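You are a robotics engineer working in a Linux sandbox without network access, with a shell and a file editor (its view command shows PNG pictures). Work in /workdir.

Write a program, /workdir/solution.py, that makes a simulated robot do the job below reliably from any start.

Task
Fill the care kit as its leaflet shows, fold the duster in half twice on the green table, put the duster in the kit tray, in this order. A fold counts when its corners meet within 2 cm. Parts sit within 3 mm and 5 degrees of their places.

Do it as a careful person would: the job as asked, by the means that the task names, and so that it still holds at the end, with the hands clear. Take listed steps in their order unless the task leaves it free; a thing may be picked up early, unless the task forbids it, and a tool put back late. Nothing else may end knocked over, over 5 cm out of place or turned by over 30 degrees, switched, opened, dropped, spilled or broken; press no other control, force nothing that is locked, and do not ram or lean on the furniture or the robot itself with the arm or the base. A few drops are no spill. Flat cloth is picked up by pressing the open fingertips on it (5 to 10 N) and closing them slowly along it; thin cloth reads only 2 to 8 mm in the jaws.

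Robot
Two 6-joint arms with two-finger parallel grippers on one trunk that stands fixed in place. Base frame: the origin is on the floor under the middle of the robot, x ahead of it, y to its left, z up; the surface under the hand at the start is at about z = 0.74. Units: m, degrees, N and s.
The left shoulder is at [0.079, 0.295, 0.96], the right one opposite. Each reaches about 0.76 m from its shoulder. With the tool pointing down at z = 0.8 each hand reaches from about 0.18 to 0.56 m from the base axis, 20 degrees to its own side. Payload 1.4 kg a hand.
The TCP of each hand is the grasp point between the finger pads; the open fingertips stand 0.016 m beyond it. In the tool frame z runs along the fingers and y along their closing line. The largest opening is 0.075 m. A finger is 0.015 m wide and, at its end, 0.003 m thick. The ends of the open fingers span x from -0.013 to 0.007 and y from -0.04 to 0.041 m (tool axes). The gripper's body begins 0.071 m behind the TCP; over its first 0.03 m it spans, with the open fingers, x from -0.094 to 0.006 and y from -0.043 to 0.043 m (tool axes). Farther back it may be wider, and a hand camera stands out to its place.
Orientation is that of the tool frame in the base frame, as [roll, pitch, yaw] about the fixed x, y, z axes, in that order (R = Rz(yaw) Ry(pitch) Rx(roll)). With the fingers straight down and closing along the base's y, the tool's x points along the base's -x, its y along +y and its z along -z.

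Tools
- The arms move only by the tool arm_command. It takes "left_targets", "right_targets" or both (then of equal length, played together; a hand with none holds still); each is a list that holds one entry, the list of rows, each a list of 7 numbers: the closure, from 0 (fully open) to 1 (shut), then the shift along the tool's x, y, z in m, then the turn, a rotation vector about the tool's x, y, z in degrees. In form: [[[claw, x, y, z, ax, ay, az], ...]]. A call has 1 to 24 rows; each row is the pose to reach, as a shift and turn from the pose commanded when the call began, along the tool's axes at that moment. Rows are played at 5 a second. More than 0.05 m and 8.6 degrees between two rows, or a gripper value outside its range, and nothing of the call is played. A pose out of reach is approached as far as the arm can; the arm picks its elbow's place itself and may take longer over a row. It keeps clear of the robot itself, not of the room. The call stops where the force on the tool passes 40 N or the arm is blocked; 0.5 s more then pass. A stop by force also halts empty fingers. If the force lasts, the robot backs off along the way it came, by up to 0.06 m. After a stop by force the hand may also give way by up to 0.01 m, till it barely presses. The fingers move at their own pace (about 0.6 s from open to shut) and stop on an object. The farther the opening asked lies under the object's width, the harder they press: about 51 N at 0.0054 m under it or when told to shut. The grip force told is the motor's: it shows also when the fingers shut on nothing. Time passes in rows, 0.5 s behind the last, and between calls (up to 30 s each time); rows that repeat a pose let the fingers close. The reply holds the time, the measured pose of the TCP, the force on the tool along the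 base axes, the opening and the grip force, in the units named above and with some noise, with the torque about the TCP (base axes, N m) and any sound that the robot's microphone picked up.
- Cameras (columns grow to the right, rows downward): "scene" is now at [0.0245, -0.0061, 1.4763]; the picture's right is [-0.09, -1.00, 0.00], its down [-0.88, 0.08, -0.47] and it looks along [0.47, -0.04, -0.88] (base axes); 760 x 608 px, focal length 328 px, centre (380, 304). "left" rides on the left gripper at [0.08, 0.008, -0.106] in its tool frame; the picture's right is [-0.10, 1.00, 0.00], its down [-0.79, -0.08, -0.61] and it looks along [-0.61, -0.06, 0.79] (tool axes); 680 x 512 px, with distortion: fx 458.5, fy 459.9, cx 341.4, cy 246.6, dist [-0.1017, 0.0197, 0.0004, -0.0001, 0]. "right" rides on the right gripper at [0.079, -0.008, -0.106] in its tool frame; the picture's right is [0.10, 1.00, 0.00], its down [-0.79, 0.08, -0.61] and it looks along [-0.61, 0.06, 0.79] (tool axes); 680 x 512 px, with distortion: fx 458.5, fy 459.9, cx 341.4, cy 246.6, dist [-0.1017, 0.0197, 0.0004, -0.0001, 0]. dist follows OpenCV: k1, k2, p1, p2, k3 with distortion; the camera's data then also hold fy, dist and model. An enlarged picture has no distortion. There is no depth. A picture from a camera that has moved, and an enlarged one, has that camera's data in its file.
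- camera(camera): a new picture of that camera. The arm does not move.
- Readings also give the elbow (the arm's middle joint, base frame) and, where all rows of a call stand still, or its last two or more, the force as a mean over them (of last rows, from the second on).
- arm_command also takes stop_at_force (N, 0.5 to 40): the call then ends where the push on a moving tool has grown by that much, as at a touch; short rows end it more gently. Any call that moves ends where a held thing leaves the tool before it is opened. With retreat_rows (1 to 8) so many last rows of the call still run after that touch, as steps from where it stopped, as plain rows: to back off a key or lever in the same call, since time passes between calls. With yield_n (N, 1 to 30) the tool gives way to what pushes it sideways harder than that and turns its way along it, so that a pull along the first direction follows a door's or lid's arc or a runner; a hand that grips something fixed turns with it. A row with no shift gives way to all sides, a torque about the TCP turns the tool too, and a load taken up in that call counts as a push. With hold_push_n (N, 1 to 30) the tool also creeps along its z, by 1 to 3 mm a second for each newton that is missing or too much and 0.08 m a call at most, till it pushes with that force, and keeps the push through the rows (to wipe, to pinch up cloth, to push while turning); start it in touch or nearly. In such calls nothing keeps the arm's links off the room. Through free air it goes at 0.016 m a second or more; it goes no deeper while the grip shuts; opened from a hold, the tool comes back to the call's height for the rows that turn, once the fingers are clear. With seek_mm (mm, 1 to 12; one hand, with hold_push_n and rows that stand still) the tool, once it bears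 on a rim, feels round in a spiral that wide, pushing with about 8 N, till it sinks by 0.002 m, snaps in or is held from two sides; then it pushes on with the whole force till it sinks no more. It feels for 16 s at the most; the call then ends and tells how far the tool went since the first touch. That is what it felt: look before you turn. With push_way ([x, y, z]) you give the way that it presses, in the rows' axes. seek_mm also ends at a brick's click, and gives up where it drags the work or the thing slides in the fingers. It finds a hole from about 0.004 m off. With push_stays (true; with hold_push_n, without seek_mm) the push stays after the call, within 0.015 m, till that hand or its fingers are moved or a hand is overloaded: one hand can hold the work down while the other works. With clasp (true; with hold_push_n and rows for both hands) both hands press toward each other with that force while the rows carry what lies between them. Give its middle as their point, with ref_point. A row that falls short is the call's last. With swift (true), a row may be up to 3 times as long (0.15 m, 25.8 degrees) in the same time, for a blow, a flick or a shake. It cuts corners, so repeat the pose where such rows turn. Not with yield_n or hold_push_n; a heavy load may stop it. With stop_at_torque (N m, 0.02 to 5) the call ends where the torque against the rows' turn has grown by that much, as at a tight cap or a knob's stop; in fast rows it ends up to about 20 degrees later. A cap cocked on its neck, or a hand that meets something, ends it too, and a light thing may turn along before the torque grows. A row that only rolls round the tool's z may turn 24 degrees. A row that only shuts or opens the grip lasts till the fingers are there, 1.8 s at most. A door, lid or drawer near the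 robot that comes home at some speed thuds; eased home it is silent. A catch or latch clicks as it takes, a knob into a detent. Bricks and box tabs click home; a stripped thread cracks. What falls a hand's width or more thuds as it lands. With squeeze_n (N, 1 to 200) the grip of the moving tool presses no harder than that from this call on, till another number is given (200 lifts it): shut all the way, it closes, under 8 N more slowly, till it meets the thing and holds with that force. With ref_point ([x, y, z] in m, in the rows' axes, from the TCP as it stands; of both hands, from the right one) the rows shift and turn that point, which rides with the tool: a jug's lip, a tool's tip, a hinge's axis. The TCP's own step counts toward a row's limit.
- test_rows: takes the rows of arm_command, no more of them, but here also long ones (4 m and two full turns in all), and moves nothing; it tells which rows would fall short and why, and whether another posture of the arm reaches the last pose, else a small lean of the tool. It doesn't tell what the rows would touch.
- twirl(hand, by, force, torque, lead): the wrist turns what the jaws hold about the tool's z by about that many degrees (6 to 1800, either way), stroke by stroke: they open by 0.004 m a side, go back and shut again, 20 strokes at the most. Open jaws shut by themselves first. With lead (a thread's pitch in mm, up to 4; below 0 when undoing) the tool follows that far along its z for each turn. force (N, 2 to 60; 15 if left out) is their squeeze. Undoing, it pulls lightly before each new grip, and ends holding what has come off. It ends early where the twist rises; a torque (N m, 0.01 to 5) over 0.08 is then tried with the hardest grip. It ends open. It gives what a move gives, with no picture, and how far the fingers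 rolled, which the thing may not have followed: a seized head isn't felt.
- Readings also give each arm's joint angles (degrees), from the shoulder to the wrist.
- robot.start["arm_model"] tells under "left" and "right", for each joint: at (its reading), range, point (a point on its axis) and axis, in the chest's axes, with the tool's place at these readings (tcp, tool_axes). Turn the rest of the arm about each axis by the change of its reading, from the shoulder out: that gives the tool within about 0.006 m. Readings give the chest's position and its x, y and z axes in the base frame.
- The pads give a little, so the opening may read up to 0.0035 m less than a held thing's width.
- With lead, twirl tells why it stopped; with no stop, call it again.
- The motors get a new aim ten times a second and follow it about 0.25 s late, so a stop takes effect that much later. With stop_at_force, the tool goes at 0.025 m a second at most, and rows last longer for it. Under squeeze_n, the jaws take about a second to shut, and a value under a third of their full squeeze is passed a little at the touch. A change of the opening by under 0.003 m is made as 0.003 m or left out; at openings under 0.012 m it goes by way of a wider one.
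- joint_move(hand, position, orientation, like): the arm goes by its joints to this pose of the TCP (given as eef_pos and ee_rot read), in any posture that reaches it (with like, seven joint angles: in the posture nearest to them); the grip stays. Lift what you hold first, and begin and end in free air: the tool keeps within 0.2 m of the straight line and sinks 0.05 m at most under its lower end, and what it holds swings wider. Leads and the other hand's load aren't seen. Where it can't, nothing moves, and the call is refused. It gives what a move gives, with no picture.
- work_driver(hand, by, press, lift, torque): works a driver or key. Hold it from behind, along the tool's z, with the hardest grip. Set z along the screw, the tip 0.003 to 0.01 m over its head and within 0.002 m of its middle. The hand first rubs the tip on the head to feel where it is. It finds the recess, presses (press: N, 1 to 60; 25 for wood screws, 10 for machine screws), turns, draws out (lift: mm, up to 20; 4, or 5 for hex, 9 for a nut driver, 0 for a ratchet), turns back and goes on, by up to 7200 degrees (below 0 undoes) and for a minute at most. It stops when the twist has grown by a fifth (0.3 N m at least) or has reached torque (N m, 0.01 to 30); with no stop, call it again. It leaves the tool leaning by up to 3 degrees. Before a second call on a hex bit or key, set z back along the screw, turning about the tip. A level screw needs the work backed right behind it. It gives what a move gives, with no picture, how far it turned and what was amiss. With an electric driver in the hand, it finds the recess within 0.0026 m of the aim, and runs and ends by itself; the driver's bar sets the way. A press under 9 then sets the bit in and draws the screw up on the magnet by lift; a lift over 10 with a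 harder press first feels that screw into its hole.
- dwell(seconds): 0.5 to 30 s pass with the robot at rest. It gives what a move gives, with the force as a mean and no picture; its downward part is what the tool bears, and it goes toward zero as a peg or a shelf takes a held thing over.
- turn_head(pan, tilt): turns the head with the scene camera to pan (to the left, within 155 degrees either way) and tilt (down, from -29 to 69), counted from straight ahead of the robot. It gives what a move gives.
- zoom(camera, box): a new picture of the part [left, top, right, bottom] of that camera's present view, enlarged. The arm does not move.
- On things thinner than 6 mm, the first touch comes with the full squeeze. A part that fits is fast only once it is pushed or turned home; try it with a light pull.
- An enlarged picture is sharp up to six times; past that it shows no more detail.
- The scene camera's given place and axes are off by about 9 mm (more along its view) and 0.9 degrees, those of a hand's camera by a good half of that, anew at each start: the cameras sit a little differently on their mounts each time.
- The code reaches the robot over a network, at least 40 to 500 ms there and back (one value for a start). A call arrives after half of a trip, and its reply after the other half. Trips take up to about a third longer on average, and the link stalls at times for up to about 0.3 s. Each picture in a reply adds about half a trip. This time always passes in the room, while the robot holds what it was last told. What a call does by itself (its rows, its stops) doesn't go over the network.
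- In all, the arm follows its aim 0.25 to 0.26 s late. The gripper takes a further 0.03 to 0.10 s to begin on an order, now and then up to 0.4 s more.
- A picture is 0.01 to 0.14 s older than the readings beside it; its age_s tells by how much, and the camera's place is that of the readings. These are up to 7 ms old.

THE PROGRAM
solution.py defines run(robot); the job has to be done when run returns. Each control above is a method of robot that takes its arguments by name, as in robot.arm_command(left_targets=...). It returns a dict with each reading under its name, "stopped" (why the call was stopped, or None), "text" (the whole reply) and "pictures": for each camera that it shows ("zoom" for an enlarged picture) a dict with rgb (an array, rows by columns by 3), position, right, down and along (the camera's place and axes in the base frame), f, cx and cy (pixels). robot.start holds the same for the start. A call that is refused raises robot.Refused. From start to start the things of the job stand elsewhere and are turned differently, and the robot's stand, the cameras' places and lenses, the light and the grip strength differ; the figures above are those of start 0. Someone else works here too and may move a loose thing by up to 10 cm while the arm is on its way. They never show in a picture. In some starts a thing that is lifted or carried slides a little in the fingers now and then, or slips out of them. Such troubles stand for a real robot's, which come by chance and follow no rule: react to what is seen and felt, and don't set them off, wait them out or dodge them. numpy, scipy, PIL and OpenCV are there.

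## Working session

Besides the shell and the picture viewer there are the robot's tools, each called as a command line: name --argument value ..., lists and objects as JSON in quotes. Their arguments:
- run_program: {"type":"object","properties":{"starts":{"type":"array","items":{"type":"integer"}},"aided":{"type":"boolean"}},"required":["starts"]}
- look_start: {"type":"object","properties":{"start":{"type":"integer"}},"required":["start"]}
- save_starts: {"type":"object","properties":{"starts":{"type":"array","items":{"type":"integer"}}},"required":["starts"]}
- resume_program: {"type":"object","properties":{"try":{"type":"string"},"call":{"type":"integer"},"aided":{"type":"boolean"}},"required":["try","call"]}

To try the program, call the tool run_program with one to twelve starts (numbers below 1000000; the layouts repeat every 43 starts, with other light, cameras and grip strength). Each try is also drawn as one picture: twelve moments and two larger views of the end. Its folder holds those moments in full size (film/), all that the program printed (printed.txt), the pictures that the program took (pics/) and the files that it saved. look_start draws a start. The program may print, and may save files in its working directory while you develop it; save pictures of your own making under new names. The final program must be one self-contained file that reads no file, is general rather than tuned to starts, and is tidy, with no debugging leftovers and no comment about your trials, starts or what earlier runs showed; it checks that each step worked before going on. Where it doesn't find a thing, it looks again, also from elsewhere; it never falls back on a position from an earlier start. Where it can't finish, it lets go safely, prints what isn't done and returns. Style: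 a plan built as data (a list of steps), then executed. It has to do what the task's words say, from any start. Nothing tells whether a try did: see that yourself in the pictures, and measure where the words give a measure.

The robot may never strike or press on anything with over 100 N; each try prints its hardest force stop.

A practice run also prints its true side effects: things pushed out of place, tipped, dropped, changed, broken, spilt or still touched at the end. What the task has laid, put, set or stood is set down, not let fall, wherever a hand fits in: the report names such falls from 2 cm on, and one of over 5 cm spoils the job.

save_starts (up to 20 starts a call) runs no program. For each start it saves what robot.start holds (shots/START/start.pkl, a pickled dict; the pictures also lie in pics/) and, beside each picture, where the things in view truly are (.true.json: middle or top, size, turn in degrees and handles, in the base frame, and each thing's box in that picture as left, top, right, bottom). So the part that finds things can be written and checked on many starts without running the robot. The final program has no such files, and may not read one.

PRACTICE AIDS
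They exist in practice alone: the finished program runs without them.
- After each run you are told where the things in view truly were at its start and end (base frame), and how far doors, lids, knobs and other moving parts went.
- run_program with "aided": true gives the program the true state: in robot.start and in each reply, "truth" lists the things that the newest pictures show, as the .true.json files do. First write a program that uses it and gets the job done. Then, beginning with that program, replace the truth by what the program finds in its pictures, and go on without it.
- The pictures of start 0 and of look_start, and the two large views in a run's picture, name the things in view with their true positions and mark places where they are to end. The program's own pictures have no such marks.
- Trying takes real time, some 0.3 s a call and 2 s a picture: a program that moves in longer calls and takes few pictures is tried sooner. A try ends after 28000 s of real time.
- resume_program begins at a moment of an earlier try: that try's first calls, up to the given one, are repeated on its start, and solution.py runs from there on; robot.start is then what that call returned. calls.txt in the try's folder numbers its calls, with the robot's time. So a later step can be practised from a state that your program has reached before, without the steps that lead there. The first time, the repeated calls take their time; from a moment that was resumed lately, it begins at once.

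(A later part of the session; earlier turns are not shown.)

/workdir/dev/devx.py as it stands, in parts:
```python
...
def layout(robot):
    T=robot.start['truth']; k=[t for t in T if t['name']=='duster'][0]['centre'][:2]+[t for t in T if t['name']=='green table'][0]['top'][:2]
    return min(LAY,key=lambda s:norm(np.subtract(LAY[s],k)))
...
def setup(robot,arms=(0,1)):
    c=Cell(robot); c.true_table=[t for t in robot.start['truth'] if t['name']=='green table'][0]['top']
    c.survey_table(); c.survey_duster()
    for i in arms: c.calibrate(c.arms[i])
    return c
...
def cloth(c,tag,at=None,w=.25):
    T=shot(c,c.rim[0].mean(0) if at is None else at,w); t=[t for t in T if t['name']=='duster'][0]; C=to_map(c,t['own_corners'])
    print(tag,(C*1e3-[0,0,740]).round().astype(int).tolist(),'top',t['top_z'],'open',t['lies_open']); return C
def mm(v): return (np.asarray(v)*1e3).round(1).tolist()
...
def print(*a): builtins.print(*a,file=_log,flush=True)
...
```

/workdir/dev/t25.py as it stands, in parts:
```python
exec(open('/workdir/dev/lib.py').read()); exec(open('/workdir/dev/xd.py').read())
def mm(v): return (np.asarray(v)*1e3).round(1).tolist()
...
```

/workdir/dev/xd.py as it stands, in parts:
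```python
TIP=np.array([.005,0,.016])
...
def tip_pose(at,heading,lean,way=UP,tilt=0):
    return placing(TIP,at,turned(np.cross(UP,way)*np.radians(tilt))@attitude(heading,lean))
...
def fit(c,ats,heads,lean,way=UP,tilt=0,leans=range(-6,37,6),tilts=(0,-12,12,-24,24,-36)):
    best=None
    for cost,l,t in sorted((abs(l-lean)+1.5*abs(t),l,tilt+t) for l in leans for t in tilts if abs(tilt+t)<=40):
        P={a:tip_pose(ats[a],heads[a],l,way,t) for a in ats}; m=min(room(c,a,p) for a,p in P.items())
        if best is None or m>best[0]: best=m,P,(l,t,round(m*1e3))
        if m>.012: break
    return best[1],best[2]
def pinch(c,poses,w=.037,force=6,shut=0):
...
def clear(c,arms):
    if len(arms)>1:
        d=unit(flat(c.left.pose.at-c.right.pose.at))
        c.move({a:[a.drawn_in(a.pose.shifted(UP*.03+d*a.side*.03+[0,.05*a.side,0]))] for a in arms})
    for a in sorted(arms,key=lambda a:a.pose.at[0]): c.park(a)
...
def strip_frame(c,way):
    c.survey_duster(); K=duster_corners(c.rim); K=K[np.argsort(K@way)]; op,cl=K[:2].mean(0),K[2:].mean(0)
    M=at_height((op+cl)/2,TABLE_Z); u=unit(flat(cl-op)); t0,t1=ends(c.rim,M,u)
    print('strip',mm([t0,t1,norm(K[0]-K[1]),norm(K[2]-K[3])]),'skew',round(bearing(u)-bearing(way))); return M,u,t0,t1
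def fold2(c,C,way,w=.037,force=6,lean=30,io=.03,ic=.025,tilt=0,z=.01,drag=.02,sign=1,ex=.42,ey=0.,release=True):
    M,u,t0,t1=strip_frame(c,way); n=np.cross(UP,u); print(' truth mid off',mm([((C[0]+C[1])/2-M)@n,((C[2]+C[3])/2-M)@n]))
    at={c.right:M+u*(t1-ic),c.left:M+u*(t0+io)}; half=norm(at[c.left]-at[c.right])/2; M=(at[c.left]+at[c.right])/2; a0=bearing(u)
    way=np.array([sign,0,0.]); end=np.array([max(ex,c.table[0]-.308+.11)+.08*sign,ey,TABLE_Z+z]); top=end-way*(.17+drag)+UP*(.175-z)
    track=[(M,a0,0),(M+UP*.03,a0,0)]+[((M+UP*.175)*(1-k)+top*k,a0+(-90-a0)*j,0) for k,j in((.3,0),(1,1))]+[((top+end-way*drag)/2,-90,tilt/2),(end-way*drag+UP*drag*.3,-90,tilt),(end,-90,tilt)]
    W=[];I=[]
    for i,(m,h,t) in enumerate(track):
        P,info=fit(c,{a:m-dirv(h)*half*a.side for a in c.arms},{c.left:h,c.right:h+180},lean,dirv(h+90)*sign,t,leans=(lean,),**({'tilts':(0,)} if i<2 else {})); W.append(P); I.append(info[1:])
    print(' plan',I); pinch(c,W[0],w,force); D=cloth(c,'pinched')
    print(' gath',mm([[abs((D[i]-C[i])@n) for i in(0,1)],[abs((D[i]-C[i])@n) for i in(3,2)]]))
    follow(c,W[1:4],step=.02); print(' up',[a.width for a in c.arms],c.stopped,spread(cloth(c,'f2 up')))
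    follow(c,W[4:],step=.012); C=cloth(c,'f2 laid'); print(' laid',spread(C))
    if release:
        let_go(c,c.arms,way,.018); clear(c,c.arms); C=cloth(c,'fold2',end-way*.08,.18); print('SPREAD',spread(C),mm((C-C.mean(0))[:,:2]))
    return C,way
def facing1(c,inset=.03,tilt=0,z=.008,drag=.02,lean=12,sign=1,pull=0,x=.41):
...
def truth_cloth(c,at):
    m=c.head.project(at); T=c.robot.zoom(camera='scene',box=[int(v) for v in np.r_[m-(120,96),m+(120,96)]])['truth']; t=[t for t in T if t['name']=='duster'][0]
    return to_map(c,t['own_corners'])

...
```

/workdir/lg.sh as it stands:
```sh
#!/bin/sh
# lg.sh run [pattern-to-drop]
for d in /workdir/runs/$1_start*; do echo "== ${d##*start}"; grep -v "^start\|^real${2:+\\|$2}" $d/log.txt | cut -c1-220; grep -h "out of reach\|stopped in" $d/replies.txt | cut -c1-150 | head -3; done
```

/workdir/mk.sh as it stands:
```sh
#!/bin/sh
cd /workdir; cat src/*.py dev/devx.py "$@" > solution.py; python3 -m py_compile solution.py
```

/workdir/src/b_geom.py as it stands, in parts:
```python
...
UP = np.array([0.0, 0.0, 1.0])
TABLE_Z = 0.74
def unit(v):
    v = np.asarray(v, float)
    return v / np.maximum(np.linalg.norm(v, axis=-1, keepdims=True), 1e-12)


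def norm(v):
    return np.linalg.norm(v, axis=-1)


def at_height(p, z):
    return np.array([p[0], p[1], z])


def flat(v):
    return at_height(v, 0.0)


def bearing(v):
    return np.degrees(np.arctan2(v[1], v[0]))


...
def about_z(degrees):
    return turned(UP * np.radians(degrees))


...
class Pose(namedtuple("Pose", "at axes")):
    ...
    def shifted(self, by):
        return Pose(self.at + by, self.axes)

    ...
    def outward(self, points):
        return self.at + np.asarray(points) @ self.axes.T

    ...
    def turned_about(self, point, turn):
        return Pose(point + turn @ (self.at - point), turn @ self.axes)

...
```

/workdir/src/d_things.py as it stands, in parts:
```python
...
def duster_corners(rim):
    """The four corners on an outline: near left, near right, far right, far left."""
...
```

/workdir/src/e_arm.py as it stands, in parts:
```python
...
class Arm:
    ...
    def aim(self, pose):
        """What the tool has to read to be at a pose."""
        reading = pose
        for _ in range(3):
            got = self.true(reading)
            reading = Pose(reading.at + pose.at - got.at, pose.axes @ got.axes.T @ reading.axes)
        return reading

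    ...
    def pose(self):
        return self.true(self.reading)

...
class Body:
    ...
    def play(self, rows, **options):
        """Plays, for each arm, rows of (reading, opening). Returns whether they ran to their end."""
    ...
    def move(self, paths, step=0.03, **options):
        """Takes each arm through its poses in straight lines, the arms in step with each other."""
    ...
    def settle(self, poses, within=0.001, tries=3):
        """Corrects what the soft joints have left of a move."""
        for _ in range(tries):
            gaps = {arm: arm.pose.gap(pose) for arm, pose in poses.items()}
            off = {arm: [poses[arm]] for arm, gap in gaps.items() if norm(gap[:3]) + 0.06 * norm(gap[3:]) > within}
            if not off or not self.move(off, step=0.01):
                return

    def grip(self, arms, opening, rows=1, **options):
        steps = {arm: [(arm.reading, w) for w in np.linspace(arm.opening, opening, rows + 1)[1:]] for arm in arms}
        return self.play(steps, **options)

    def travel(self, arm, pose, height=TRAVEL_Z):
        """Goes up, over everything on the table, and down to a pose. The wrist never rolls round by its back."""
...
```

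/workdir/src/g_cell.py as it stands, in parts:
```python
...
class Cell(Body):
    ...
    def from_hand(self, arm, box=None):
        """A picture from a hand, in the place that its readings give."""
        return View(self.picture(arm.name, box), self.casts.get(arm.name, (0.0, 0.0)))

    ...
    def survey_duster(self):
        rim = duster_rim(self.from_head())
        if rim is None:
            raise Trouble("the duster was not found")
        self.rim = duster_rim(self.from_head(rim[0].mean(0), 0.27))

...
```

```bash
cd /workdir; ./lg.sh 022 'f1 \|f2 \|pinched\|^fold\|^end\|^spun\|^turned\| plan\|hang'
```

```text
== 0
 pressed [[0.6, -0.3, 0.3], [-0.3, 0.7, -2.2]] w [0.0018, 0.0018]
 laid [5.9, 6.1] [-1.1, 3.0]
GAPS [4.9, 6.1] [-1.1, 4.0]
 spun None [-1.4] [[1.1, 3.5, -1.8]]
GAPS [-2.1, 8.0] [-2.9, -4.1] angle -26 len 315.0
strip [-79.3, 73.7, 317.0, 319.8] skew -23
 truth mid off [-1.0, 2.1]
 pressed [[1.8, 0.9, 1.8], [1.1, 2.5, 1.1]] w [0.002, 0.0005]
 gath [[1.4, 1.2], [28.9, 32.8]]
 up [0.002, 0.0005] None 269.0
 laid 265.0
SPREAD 265.0 [[-107.7, 84.9], [109.9, -66.4], [-13.7, 27.5], [11.5, -46.1]]
stopped in row 8 (left hand): the held thing left the tool; the commanded pose is now the measured one
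== 2
 pressed [[-0.5, -0.5, 0.0], [-0.5, -0.2, -0.6]] w [0.0015, 0.0019]
 laid [5.0, 5.0] [-2.0, 3.0]
GAPS [5.0, 5.0] [-2.0, 4.0]
 spun None [0.8, 1.0] [[32.2, 65.3, 0.2], [-19.3, -67.5, 9.9]]
GAPS [0.0, 7.0] [-4.0, -1.0] angle -41 len 322.9
strip [-155.1, 157.0, 157.6, 157.2] skew 48
 truth mid off [76.3, 75.4]
 pressed [[-4.9, 4.6, 8.9], [-27.9, -31.6, 30.3]] w [0.0025, 0.0028]
 gath [[31.8, 30.2], [30.7, 29.1]]
 up [0.0025, 0.0028] None 326.8
 laid 318.3
SPREAD 318.2 [[-63.8, 144.3], [42.8, -133.8], [35.8, -157.8], [-14.8, 147.3]]
right hand out of reach, approached as far as the arm can: row 15 (row 15: the arm can't take that pose from this posture; short by 0.003 m and 0.0 de
right hand out of reach, approached as far as the arm can: row 3 (row 3: the arm can't take that pose from this posture; short by 0.008 m and 0.0 degr
right hand out of reach, approached as far as the arm can: row 14 (row 14: joint 4 at its end (1 is at the shoulder); short by 0.006 m and 0.0 degrees
== 26
 pressed [[-1.7, 0.3, -0.1], [-0.9, -0.6, -0.5]] w [0.0018, 0.0016]
 laid [1.9, 7.0] [-0.1, 7.0]
GAPS [1.9, 7.0] [-0.1, 6.0]
 spun None [0.3, 0.3] [[4.1, 0.5, 0.5], [2.4, -0.5, 0.5]]
GAPS [-5.0, 2.9] [-6.0, -0.1] angle -4 len 322.3
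strip [-87.1, 70.7, 328.4, 313.9] skew -3
 truth mid off [-3.7, 1.9]
 pressed [[0.1, -1.0, 0.6], [0.9, 0.5, -0.4]] w [0.0016, 0.0016]
 gath [[3.7, 1.8], [25.1, 13.0]]
 up [0.0016, 0.0016] None 152.9
 laid 231.9
SPREAD 232.6 [[-65.7, -28.2], [50.5, -137.0], [22.2, 76.7], [-7.0, 88.4]]
== 28
 pressed [[-0.3, 0.7, 0.1], [0.3, -1.0, -1.2]] w [0.0018, 0.0017]
 laid [-24.0, 21.0] [-3.0, 24.0]
GAPS [-27.0, 22.0] [-3.0, 24.0]
 spun None [-0.1] [[2.7, 5.4, 0.3]]
GAPS [-30.0, 0.0] [-22.0, 12.0] angle -37 len 312.7
strip [-161.9, 160.2, 111.1, 155.8] skew 51
 truth mid off [63.5, 75.1]
 pressed [[-15.3, 12.9, 52.9], [-9.3, -26.7, 43.0]] w [0.0, 0.0]
 gath [[0.0, 0.0], [0.0, 0.0]]
 up [0.0, 0.0] None 337.6
 laid 337.6
SPREAD 337.6 [[-140.3, 93.7], [114.4, -87.7], [136.3, -99.7], [-110.3, 93.7]]
left hand out of reach, approached as far as the arm can: row 23 (row 23: the arm would meet the robot's body; short by 0.02 m and 0.0 degrees)
right hand out of reach, approached as far as the arm can: row 11 (row 11: joint 4 at its end (1 is at the shoulder); short by 0.023 m and 6.0 degrees
left hand out of reach, approached as far as the arm can: row 1 (row 1: the arm would meet the robot's body; short by 0.005 m and 0.0 degrees)
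== 30
 pressed [[-0.7, 0.7, 2.0], [-0.5, -1.4, -1.9]] w [0.0017, 0.0017]
 laid [-11.1, 9.9] [-1.1, 10.0]
GAPS [-13.1, 9.9] [-0.1, 10.0]
 spun None [-1.1] [[4.9, 9.4, -1.1]]
GAPS [-17.0, -0.1] [-3.0, -0.0] angle -16 len 317.2
strip [-79.9, 72.8, 320.6, 311.7] skew -11
 truth mid off [-2.6, 7.2]
 pressed [[1.8, 2.4, 4.5], [0.8, 2.1, 5.2]] w [0.0019, 0.0]
 gath [[1.8, 3.9], [32.0, 33.8]]
 up [0.0019, 0.0] None 231.9
 laid 231.0
SPREAD 231.0 [[-111.5, 73.1], [103.1, -12.6], [-8.1, 8.7], [16.4, -69.1]]
left hand out of reach, approached as far as the arm can: row 8 (row 8: the arm would meet the other arm; short by 0.004 m and 0.0 degrees)
== 8
 pressed [[-1.7, 0.6, -0.4], [-0.8, 0.1, -1.2]] w [0.0018, 0.0018]
 laid [3.0, 5.0] [0.0, 5.0]
GAPS [3.0, 5.0] [-1.0, 4.0]
 spun None [0.4] [[1.1, 1.9, 0.4]]
GAPS [-3.0, 7.0] [-3.0, -7.0] angle -31 len 314.1
strip [-157.1, 152.9, 159.6, 157.3] skew 59
 truth mid off [74.4, 75.9]
 pressed [[-16.2, 11.2, 46.4], [-33.5, -57.8, 60.5]] w [0.0, 0.0]
 gath [[0.0, 0.0], [0.0, 0.9]]
 up [0.0, 0.0] None 313.3
 laid 313.3
SPREAD 313.3 [[-134.3, 83.5], [130.8, -83.0], [134.8, -77.0], [-131.3, 76.5]]
left hand out of reach, approached as far as the arm can: row 23 (row 23: the arm would meet the robot's body; short by 0.02 m and 0.0 degrees)
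right hand out of reach, approached as far as the arm can: row 11 (row 11: joint 4 at its end (1 is at the shoulder); short by 0.018 m and 5.0 degrees
left hand out of reach, approached as far as the arm can: row 2 (row 2: the arm would meet the robot's body; short by 0.006 m and 0.0 degrees)
```

```bash
cd /workdir
cat >> dev/xd.py <<'E'
def rect(c):
    c.survey_duster(); K=duster_corners(c.rim)
    if norm(K[0]-K[1])<norm(K[1]-K[2]): K=np.roll(K,1,0)
    return at_height(K.mean(0),TABLE_Z),unit(flat(K[1]+K[2]-K[0]-K[3])),K
def spin1(c,way,force,w=.075):
    a=c.right
    for k in range(3):
        M,u,K=rect(c); n=np.cross(UP,u); way=n*np.sign(n@way); turn=(-90-bearing(way)+180)%360-180
        if abs(turn)<7: break
        goal=np.array([c.table[0]-.308+.185,max(-.02,c.table[1]-.02) if k else M[1],TABLE_Z]); h=bearing(-way)
        c.grip([a],w); P=fit(c,{a:M},{a:h},12,tilts=(0,),leans=(12,18,24))[0][a]; path=lambda k:P.turned_about(M,about_z(turn*k)).shifted((goal-M)*k)
        c.travel(a,P.shifted(UP*.03),height=.84); c.move({a:[P.shifted(UP*.006)]},step=.01); pw=(a.reading.axes.T@-UP).tolist()
        c.grip([a],w,7,hold_push_n=force,push_way=pw); dz=(a.pose.outward(TIP)-P.outward(TIP))[2]; rows=int(min(24,max(6,abs(turn)/3.8,norm(goal-M)/.005)))
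        c.play({a:[(a.aim(path(k).shifted(UP*dz)),w) for k in np.linspace(0,1,rows+1)[1:]]},hold_push_n=force,push_way=pw)
        c.move({a:[a.pose.shifted(UP*.04)]},step=.01); clear(c,[a]); way=about_z(turn)@way
        C=cloth(c,'turned'); F=np.array([unit(C[0]-C[1]),np.cross(UP,unit(C[0]-C[1]))]); print(' spin',force,'gaps',mm(F@(C[0]-C[3])),mm(F@(C[1]-C[2])),'angle',round(bearing(C[1]+C[2]-C[0]-C[3])),'len',mm(norm(C[1]-C[0])))
    return C,way
def unpinch(c,arms,force=4):
    way=np.mean([a.reading.axes.T@-UP for a in arms],0).tolist()
    c.grip(arms,.008,1); c.grip(arms,.008,4,hold_push_n=force,push_way=way); c.grip(arms,.075,12,hold_push_n=force,push_way=way)
    c.move({a:[a.pose.shifted(UP*.025)] for a in arms},step=.01)
def repinch(c,poses,w,force,rows=None):
    c.grip(list(poses),w); low={a:p.shifted(UP*.009) for a,p in poses.items()}
    c.move({a:[p.shifted(UP*.012),p] for a,p in low.items()},step=.01); c.settle(low,tries=2)
    way=np.mean([a.reading.axes.T@-UP for a in poses],0).tolist()
    c.grip(list(poses),w,6,hold_push_n=force,push_way=way)
    c.grip(list(poses),0,rows or int(w/.0033),hold_push_n=force,push_way=way); c.grip(list(poses),0,2)
E
cat > dev/x12.py <<'E'
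def experiment(robot):
    s=layout(robot); c=setup(robot); i=[0,8,30,26,20,28].index(s)
    C,way=facing1(c,tilt=36,sign=-1,inset=.025,lean=16); C,way=spin1(c,way,(6,9,12)[i%3])
    M,u,t0,t1=strip_frame(c,way); n=np.cross(UP,u); C0=C; M0=C.mean(0)
    T=[(.075,4,None),(.075,8,None),(.075,14,None),(.058,8,None),(.037,14,None),(.075,8,8)]
    for k in range(5):
        w,f,rows=T[(i+k)%6]; m=M+flat(C.mean(0)-M0)
        P={c.right:tip_pose(m+u*(t1-.025),bearing(-u),30),c.left:tip_pose(m+u*(t0+.03),bearing(u),30)}
        if k==0:
            for a,p in P.items(): c.travel(a,p.shifted(-p.axes[:,2]*.04),height=.84)
        repinch(c,P,w,f,rows); D=truth_cloth(c,M); g=(D-C)@n*[1,-1,-1,1]
        print('T',w,f,rows,'len0',mm([(C[1]-C[0])@n,(C[2]-C[3])@n]),'bot',mm(g[[0,1]]),'top',mm(g[[3,2]]),'w',[a.width for a in P])
        if k<2: c.from_hand(c.left)
        if k<4: unpinch(c,list(P)); C=truth_cloth(c,M)
    fold2(c,C,way,tilt=30,sign=-1,held=(m,u,t0,t1))
E
python3 - <<'E'
s=open('dev/xd.py').read()
s=s.replace("ey=0.,release=True):\n    M,u,t0,t1=strip_frame(c,way);","ey=0.,release=True,held=None):\n    M,u,t0,t1=held or strip_frame(c,way);")
s=s.replace("print(' plan',I); pinch(c,W[0],w,force); D=cloth(c,'pinched')","print(' plan',I); held or pinch(c,W[0],w,force); D=cloth(c,'pinched')")
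open('dev/xd.py','w').write(s)
E
./mk.sh dev/xd.py dev/x12.py
```

```text
(no output)
```

run_program --starts '[0,8,20,28,30,26]' --aided true

```text
start 0: the program ran to its end; ended at 335 s after 179 calls; force stops 0; side effects: none; picture: runs/023_start0/film.png
truly, at the start (base frame, m): polish tin middle [0.356, 0.335, 0.755], turned 120.0 degrees; oil bottle middle [0.445, 0.283, 0.779], turned 68.0 degrees; buffing brush middle [0.637, 0.288, 0.759], turned 42.0 degrees; filler stick middle [0.701, 0.227, 0.765], turned -64.0 degrees; filler stick middle [0.264, 0.264, 0.765], turned -78.0 degrees; duster middle [0.423, 0.032, 0.74], its own corners [[0.253, 0.196, 0.741], [0.262, -0.128, 0.741], [0.585, -0.125, 0.741], [0.576, 0.198, 0.741]], 100% lying open; green table top [0.535, -0.02, 0.74], turned -90.0 degrees; kit tray top [0.389, -0.286, 0.745], turned -90.0 degrees; kit tray middle [0.43, -0.286, 0.753], turned -90.0 degrees
truly, at the end (base frame, m): polish tin middle [0.356, 0.335, 0.755], turned 120.0 degrees; oil bottle middle [0.445, 0.283, 0.779], turned 68.0 degrees; buffing brush middle [0.637, 0.288, 0.759], turned 42.0 degrees; filler stick middle [0.701, 0.227, 0.765], turned -64.0 degrees; filler stick middle [0.264, 0.264, 0.765], turned -78.0 degrees; duster middle [0.392, -0.015, 0.751], its own corners [[0.491, 0.082, 0.741], [0.464, 0.024, 0.757], [0.449, 0.008, 0.76], [0.471, 0.079, 0.741]], 27% lying open; green table top [0.535, -0.02, 0.74], turned -90.0 degrees; kit tray top [0.389, -0.286, 0.745], turned -90.0 degrees

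start 8: the program ran to its end; ended at 352 s after 179 calls; force stops 0; side effects: none; picture: runs/023_start8/film.png
truly, at the start (base frame, m): polish tin middle [0.301, 0.248, 0.755], turned 179.0 degrees; oil bottle middle [0.621, 0.328, 0.779], turned 78.0 degrees; buffing brush middle [0.386, 0.275, 0.759], turned 40.0 degrees; filler stick middle [0.478, 0.333, 0.765], turned -32.0 degrees; filler stick middle [0.456, 0.285, 0.765], turned -167.0 degrees; duster middle [0.434, 0.024, 0.74], its own corners [[0.269, 0.193, 0.741], [0.268, -0.131, 0.741], [0.591, -0.137, 0.741], [0.592, 0.186, 0.741]], 100% lying open; green table top [0.535, -0.02, 0.74], turned -90.0 degrees; kit tray top [0.389, -0.286, 0.745], turned -90.0 degrees; kit tray middle [0.43, -0.286, 0.753], turned -90.0 degrees
truly, at the end (base frame, m): polish tin middle [0.301, 0.248, 0.755], turned 179.0 degrees; oil bottle middle [0.621, 0.328, 0.779], turned 78.0 degrees; buffing brush middle [0.386, 0.275, 0.759], turned 40.0 degrees; filler stick middle [0.478, 0.333, 0.765], turned -32.0 degrees; filler stick middle [0.456, 0.285, 0.765], turned -167.0 degrees; duster middle [0.399, 0.012, 0.747], its own corners [[0.49, 0.125, 0.741], [0.496, 0.043, 0.747], [0.456, 0.031, 0.743], [0.444, 0.122, 0.741]], 33% lying open; green table top [0.535, -0.02, 0.74], turned -90.0 degrees; kit tray top [0.389, -0.286, 0.745], turned -90.0 degrees

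start 20: the program ran to its end; ended at 440 s after 188 calls; force stops 0; side effects: none; picture: runs/023_start20/film.png
truly, at the start (base frame, m): polish tin middle [0.699, 0.158, 0.755], turned 107.0 degrees; oil bottle middle [0.356, 0.321, 0.779], turned -22.0 degrees; buffing brush middle [0.277, 0.382, 0.759], turned -9.0 degrees; filler stick middle [0.501, 0.25, 0.765], turned -168.0 degrees; filler stick middle [0.353, 0.246, 0.765], turned -26.0 degrees; duster middle [0.42, 0.011, 0.74], its own corners [[0.242, 0.168, 0.741], [0.265, -0.155, 0.741], [0.587, -0.139, 0.741], [0.565, 0.183, 0.741]], 100% lying open; green table top [0.535, -0.02, 0.74], turned -90.0 degrees; kit tray top [0.389, -0.286, 0.745], turned -90.0 degrees; kit tray middle [0.43, -0.286, 0.753], turned -90.0 degrees
truly, at the end (base frame, m): polish tin middle [0.699, 0.158, 0.755], turned 107.0 degrees; oil bottle middle [0.356, 0.321, 0.779], turned -22.0 degrees; buffing brush middle [0.277, 0.382, 0.759], turned -9.0 degrees; filler stick middle [0.501, 0.25, 0.765], turned -168.0 degrees; filler stick middle [0.353, 0.246, 0.765], turned -26.0 degrees; duster middle [0.382, 0.017, 0.749], its own corners [[0.442, 0.079, 0.741], [0.474, 0.085, 0.741], [0.491, 0.077, 0.741], [0.378, 0.073, 0.741]], 27% lying open; green table top [0.535, -0.02, 0.74], turned -90.0 degrees; kit tray top [0.389, -0.286, 0.745], turned -90.0 degrees

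start 28: the program ran to its end; ended at 416 s after 189 calls; force stops 0; side effects: none; picture: runs/023_start28/film.png
truly, at the start (base frame, m): polish tin middle [0.632, 0.287, 0.755], turned 166.0 degrees; oil bottle middle [0.336, 0.251, 0.779], turned -75.0 degrees; buffing brush middle [0.282, 0.401, 0.759], turned -177.0 degrees; filler stick middle [0.551, 0.331, 0.765], turned 133.0 degrees; filler stick middle [0.334, 0.373, 0.765], turned -18.0 degrees; duster middle [0.435, 0.049, 0.74], its own corners [[0.238, 0.181, 0.741], [0.303, -0.136, 0.741], [0.621, -0.077, 0.741], [0.556, 0.239, 0.741]], 100% lying open; green table top [0.535, -0.02, 0.74], turned -90.0 degrees; kit tray top [0.389, -0.286, 0.745], turned -90.0 degrees; kit tray middle [0.43, -0.286, 0.753], turned -90.0 degrees
truly, at the end (base frame, m): polish tin middle [0.632, 0.287, 0.755], turned 166.0 degrees; oil bottle middle [0.336, 0.251, 0.779], turned -75.0 degrees; buffing brush middle [0.282, 0.401, 0.759], turned -177.0 degrees; filler stick middle [0.551, 0.331, 0.765], turned 133.0 degrees; filler stick middle [0.334, 0.373, 0.765], turned -18.0 degrees; duster middle [0.317, -0.107, 0.755], its own corners [[0.349, 0.015, 0.741], [0.408, -0.091, 0.751], [0.38, -0.044, 0.742], [0.367, -0.01, 0.741]], 25% lying open; green table top [0.535, -0.02, 0.74], turned -90.0 degrees; kit tray top [0.389, -0.286, 0.745], turned -90.0 degrees

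start 30: the program ran to its end; ended at 404 s after 179 calls; force stops 0; side effects: none; picture: runs/023_start30/film.png
truly, at the start (base frame, m): polish tin middle [0.379, 0.441, 0.755], turned -51.0 degrees; oil bottle middle [0.397, 0.304, 0.779], turned 178.0 degrees; buffing brush middle [0.605, 0.307, 0.759], turned 144.0 degrees; filler stick middle [0.347, 0.27, 0.765], turned -53.0 degrees; filler stick middle [0.492, 0.451, 0.765], turned -105.0 degrees; duster middle [0.452, 0.068, 0.74], its own corners [[0.27, 0.22, 0.741], [0.301, -0.102, 0.741], [0.623, -0.078, 0.741], [0.592, 0.244, 0.741]], 100% lying open; green table top [0.535, 0.03, 0.74], turned -90.0 degrees; kit tray top [0.389, -0.236, 0.745], turned -90.0 degrees; kit tray middle [0.43, -0.236, 0.753], turned -90.0 degrees
truly, at the end (base frame, m): polish tin middle [0.379, 0.441, 0.755], turned -51.0 degrees; oil bottle middle [0.397, 0.304, 0.779], turned 178.0 degrees; buffing brush middle [0.605, 0.307, 0.759], turned 144.0 degrees; filler stick middle [0.347, 0.27, 0.765], turned -53.0 degrees; filler stick middle [0.492, 0.451, 0.765], turned -105.0 degrees; duster middle [0.396, -0.005, 0.749], its own corners [[0.488, 0.097, 0.741], [0.461, 0.037, 0.756], [0.456, 0.028, 0.756], [0.457, 0.082, 0.741]], 29% lying open; green table top [0.535, 0.03, 0.74], turned -90.0 degrees; kit tray top [0.389, -0.236, 0.745], turned -90.0 degrees

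start 26: the program ran to its end; ended at 425 s after 186 calls; force stops 0; side effects: none; picture: runs/023_start26/film.png
truly, at the start (base frame, m): polish tin middle [0.307, 0.231, 0.755], turned -177.0 degrees; oil bottle middle [0.482, 0.204, 0.779], turned -85.0 degrees; buffing brush middle [0.605, 0.262, 0.759], turned 98.0 degrees; filler stick middle [0.368, 0.268, 0.765], turned -46.0 degrees; filler stick middle [0.535, 0.211, 0.765], turned -162.0 degrees; duster middle [0.427, -0.013, 0.74], its own corners [[0.267, 0.161, 0.741], [0.256, -0.162, 0.741], [0.579, -0.18, 0.741], [0.59, 0.143, 0.741]], 100% lying open; green table top [0.535, -0.07, 0.74], turned -90.0 degrees; kit tray top [0.389, -0.336, 0.745], turned -90.0 degrees; kit tray middle [0.43, -0.336, 0.753], turned -90.0 degrees
truly, at the end (base frame, m): polish tin middle [0.307, 0.231, 0.755], turned -177.0 degrees; oil bottle middle [0.482, 0.204, 0.779], turned -85.0 degrees; buffing brush middle [0.605, 0.262, 0.759], turned 98.0 degrees; filler stick middle [0.368, 0.268, 0.765], turned -46.0 degrees; filler stick middle [0.535, 0.211, 0.765], turned -162.0 degrees; duster middle [0.382, -0.004, 0.747], its own corners [[0.473, 0.049, 0.741], [0.45, 0.075, 0.741], [0.466, 0.073, 0.743], [0.419, 0.054, 0.741]], 27% lying open; green table top [0.535, -0.07, 0.74], turned -90.0 degrees; kit tray top [0.389, -0.336, 0.745], turned -90.0 degrees
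```

```bash
cd /workdir; ./lg.sh 023 'f1 \|f2 \|pinched\|^fold\|^end\|^spun\|^turned\| plan\|hang\|pressed\| gath\|truth mid'
```

```text
== 0
 laid [1.9, 7.0] [0.9, 7.0]
GAPS [1.9, 7.0] [-0.1, 7.0]
 spin 6 gaps [5.4, -2.3] [4.6, 2.1] angle -35 len 312.8
 spin 6 gaps [5.2, -2.7] [4.9, 2.3] angle -2 len 314.6
strip [-83.1, 73.0, 318.8, 319.9] skew 2
T 0.075 4 None len0 [314.3, 314.2] bot [31.7, 24.3] top [44.7, 27.3] w [0.0018, 0.0025]
T 0.075 8 None len0 [296.0, 284.0] bot [39.0, 29.1] top [41.0, 24.9] w [0.006, 0.0037]
T 0.075 14 None len0 [287.0, 279.1] bot [36.0, 21.1] top [37.9, 20.0] w [0.0025, 0.0035]
T 0.058 8 None len0 [284.4, 275.5] bot [34.8, 16.1] top [35.9, 16.0] w [0.0018, 0.003]
T 0.037 14 None len0 [249.8, 241.0] bot [17.0, 3.0] top [20.0, 12.8] w [0.002, 0.0112]
 up [0.011, 0.0018] None 108.7
 laid 89.0
SPREAD 87.2 [[21.7, 34.1], [-4.3, -24.3], [-19.1, -40.6], [1.7, 30.8]]
stopped in row 20 (right hand): the held thing left the tool; the commanded pose is now the measured one
stopped in row 3 (left hand): the held thing left the tool; the commanded pose is now the measured one
stopped in row 12 (left hand): the held thing left the tool; the commanded pose is now the measured one
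== 20
 laid [3.0, 6.0] [0.0, 5.0]
GAPS [3.0, 6.0] [0.0, 5.0]
 spin 9 gaps [4.7, -3.8] [4.5, 4.0] angle -41 len 311.0
 spin 9 gaps [4.6, -3.3] [4.6, 2.8] angle -9 len 308.8
 spin 9 gaps [4.4, -3.6] [4.7, 3.5] angle -5 len 313.6
strip [-83.6, 72.6, 318.8, 317.7] skew -3
T 0.037 14 None len0 [313.3, 313.9] bot [-0.2, 0.9] top [26.0, 29.9] w [0.0017, 0.0019]
T 0.075 8 8 len0 [319.7, 278.4] bot [31.1, 23.6] top [36.0, 17.5] w [0.0029, 0.0086]
T 0.075 4 None len0 [315.7, 276.7] bot [24.6, 21.9] top [27.4, 17.4] w [0.0029, 0.0036]
T 0.075 8 None len0 [320.9, 286.7] bot [29.6, 22.9] top [28.7, 23.6] w [0.0023, 0.0027]
T 0.075 14 None len0 [318.5, 285.3] bot [43.4, 28.7] top [43.7, 22.6] w [0.0023, 0.0032]
 up [0.0027, 0.0023] None 61.0
 laid 112.1
SPREAD 113.1 [[-4.2, 0.5], [27.8, 6.4], [44.7, -1.7], [-68.3, -5.2]]
stopped in row 6 (right hand): the held thing left the tool; the commanded pose is now the measured one
== 26
 laid [2.9, 7.0] [-7.1, 4.9]
GAPS [2.9, 7.0] [-5.1, 4.9]
 spin 6 gaps [7.1, -3.3] [2.0, 9.8] angle -24 len 321.2
 spin 6 gaps [6.6, -2.8] [3.4, 8.8] angle -9 len 318.7
 spin 6 gaps [7.7, -3.7] [2.4, 9.5] angle -8 len 320.6
strip [-82.4, 75.2, 323.0, 314.7] skew -6
T 0.058 8 None len0 [320.1, 315.5] bot [23.6, 17.1] top [32.2, 19.1] w [0.0018, 0.0086]
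T 0.037 14 None len0 [310.8, 298.0] bot [5.3, 9.8] top [9.1, 23.8] w [0.002, 0.0022]
T 0.075 8 8 len0 [314.9, 294.5] bot [36.3, 32.7] top [44.4, 25.3] w [0.0036, 0.003]
T 0.075 4 None len0 [299.7, 281.2] bot [29.8, 27.4] top [31.9, 27.2] w [0.0026, 0.0028]
T 0.075 8 None len0 [307.4, 290.4] bot [31.3, 29.6] top [34.1, 28.8] w [0.003, 0.0032]
 up [0.0032, 0.003] None 51.9
 laid 54.2
SPREAD 54.2 [[21.1, -13.5], [-2.1, 12.2], [13.9, 10.4], [-32.9, -9.1]]
stopped in row 15 (right hand): the held thing left the tool; the commanded pose is now the measured one
stopped in row 2 (left hand): the held thing left the tool; the commanded pose is now the measured one
stopped in row 12 (left hand): the held thing left the tool; the commanded pose is now the measured one
== 28
 laid [5.0, 7.0] [-1.0, 5.0]
GAPS [5.0, 7.0] [-1.0, 5.0]
 spin 12 gaps [4.2, -4.2] [1.4, 9.9] angle -44 len 308.3
 spin 12 gaps [4.1, -5.3] [0.5, 8.2] angle -10 len 307.3
 spin 12 gaps [3.7, -5.6] [0.9, 9.2] angle -6 len 310.5
strip [-80.5, 77.2, 311.7, 325.6] skew -3
T 0.075 8 8 len0 [309.6, 307.8] bot [35.0, 9.8] top [33.9, 25.1] w [0.0022, 0.0026]
T 0.075 4 None len0 [278.7, 291.3] bot [34.1, 15.3] top [41.2, 25.0] w [0.0026, 0.0028]
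T 0.075 8 None len0 [275.5, 291.7] bot [35.1, 28.4] top [33.2, 26.0] w [0.0061, 0.0082]
T 0.075 14 None len0 [258.2, 283.6] bot [39.3, 14.8] top [45.5, 15.8] w [0.0029, 0.0028]
T 0.058 8 None len0 [274.2, 291.5] bot [30.0, 14.0] top [33.8, 19.3] w [0.0025, 0.0024]
 up [0.0024, 0.0025] None 101.6
 laid 103.3
SPREAD 121.7 [[-26.9, 47.5], [31.9, -58.5], [4.0, -11.5], [-9.0, 22.5]]
stopped in row 7 (left hand): the held thing left the tool; the commanded pose is now the measured one
stopped in row 18 (left hand): the held thing left the tool; the commanded pose is now the measured one
stopped in row 4 (left hand): the held thing left the tool; the commanded pose is now the measured one
== 30
 laid [5.0, 5.0] [-1.0, 5.0]
GAPS [5.0, 6.0] [-2.0, 6.0]
 spin 12 gaps [5.6, -6.0] [4.9, 1.5] angle -28 len 313.7
 spin 12 gaps [5.3, -5.8] [4.9, 1.2] angle -2 len 311.4
strip [-80.1, 76.0, 315.6, 321.0] skew 2
T 0.075 14 None len0 [311.0, 311.0] bot [36.0, 24.0] top [36.0, 34.0] w [0.0037, 0.0029]
T 0.058 8 None len0 [308.0, 305.0] bot [18.0, 18.0] top [25.0, 17.0] w [0.0034, 0.0095]
T 0.037 14 None len0 [305.0, 300.0] bot [9.0, 7.0] top [19.0, 9.0] w [0.0017, 0.0058]
T 0.075 8 8 len0 [299.1, 283.1] bot [37.0, 26.0] top [28.0, 33.0] w [0.0026, 0.0036]
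T 0.075 4 None len0 [282.1, 268.1] bot [35.0, 26.0] top [32.0, 28.0] w [0.0026, 0.0053]
 up [0.0049, 0.0026] None 88.7
 laid 77.1
SPREAD 77.5 [[22.3, 36.1], [-4.3, -24.0], [-9.3, -33.1], [-8.6, 20.9]]
stopped in row 6 (left hand): the held thing left the tool; the commanded pose is now the measured one
== 8
 laid [5.0, 6.0] [0.0, 5.0]
GAPS [4.0, 6.0] [-1.0, 5.0]
 spin 9 gaps [20.4, -9.2] [0.1, 1.4] angle -38 len 312.8
 spin 9 gaps [20.0, -9.1] [-0.1, 1.0] angle -5 len 313.4
strip [-68.4, 76.6, 313.9, 319.6] skew 2
T 0.075 8 None len0 [313.1, 293.5] bot [14.3, 15.5] top [39.7, 26.8] w [0.0024, 0.0024]
T 0.075 14 None len0 [323.0, 269.0] bot [29.4, 13.9] top [34.2, 28.3] w [0.0027, 0.0027]
T 0.058 8 None len0 [323.2, 263.6] bot [17.6, 17.0] top [22.7, 18.9] w [0.0018, 0.0078]
T 0.037 14 None len0 [323.2, 256.2] bot [5.1, 0.0] top [18.7, 8.2] w [0.0027, 0.0018]
T 0.075 8 8 len0 [315.5, 246.8] bot [14.8, 15.2] top [13.6, 26.1] w [0.0027, 0.0027]
 up [0.0027, 0.0027] None 98.9
 laid 105.7
SPREAD 100.0 [[18.7, 44.7], [24.3, -37.4], [-15.8, -49.2], [-27.3, 41.9]]
stopped in row 3 (left hand): the held thing left the tool; the commanded pose is now the measured one
stopped in row 13 (left hand): the held thing left the tool; the commanded pose is now the measured one
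stopped in row 3 (left hand): the held thing left the tool; the commanded pose is now the measured one
```

```bash
cd /workdir && ls && wc -l src/*.py dev/xd.py dev/devx.py
```

```text
__pycache__
dev
lg.sh
mk.sh
pics
runs
shots
solution.py
src
start0
summ.py
    8 src/a_head.py
  116 src/b_geom.py
  121 src/c_view.py
  152 src/d_things.py
  256 src/e_arm.py
   87 src/g_cell.py
  130 dev/xd.py
   38 dev/devx.py
  908 total
```

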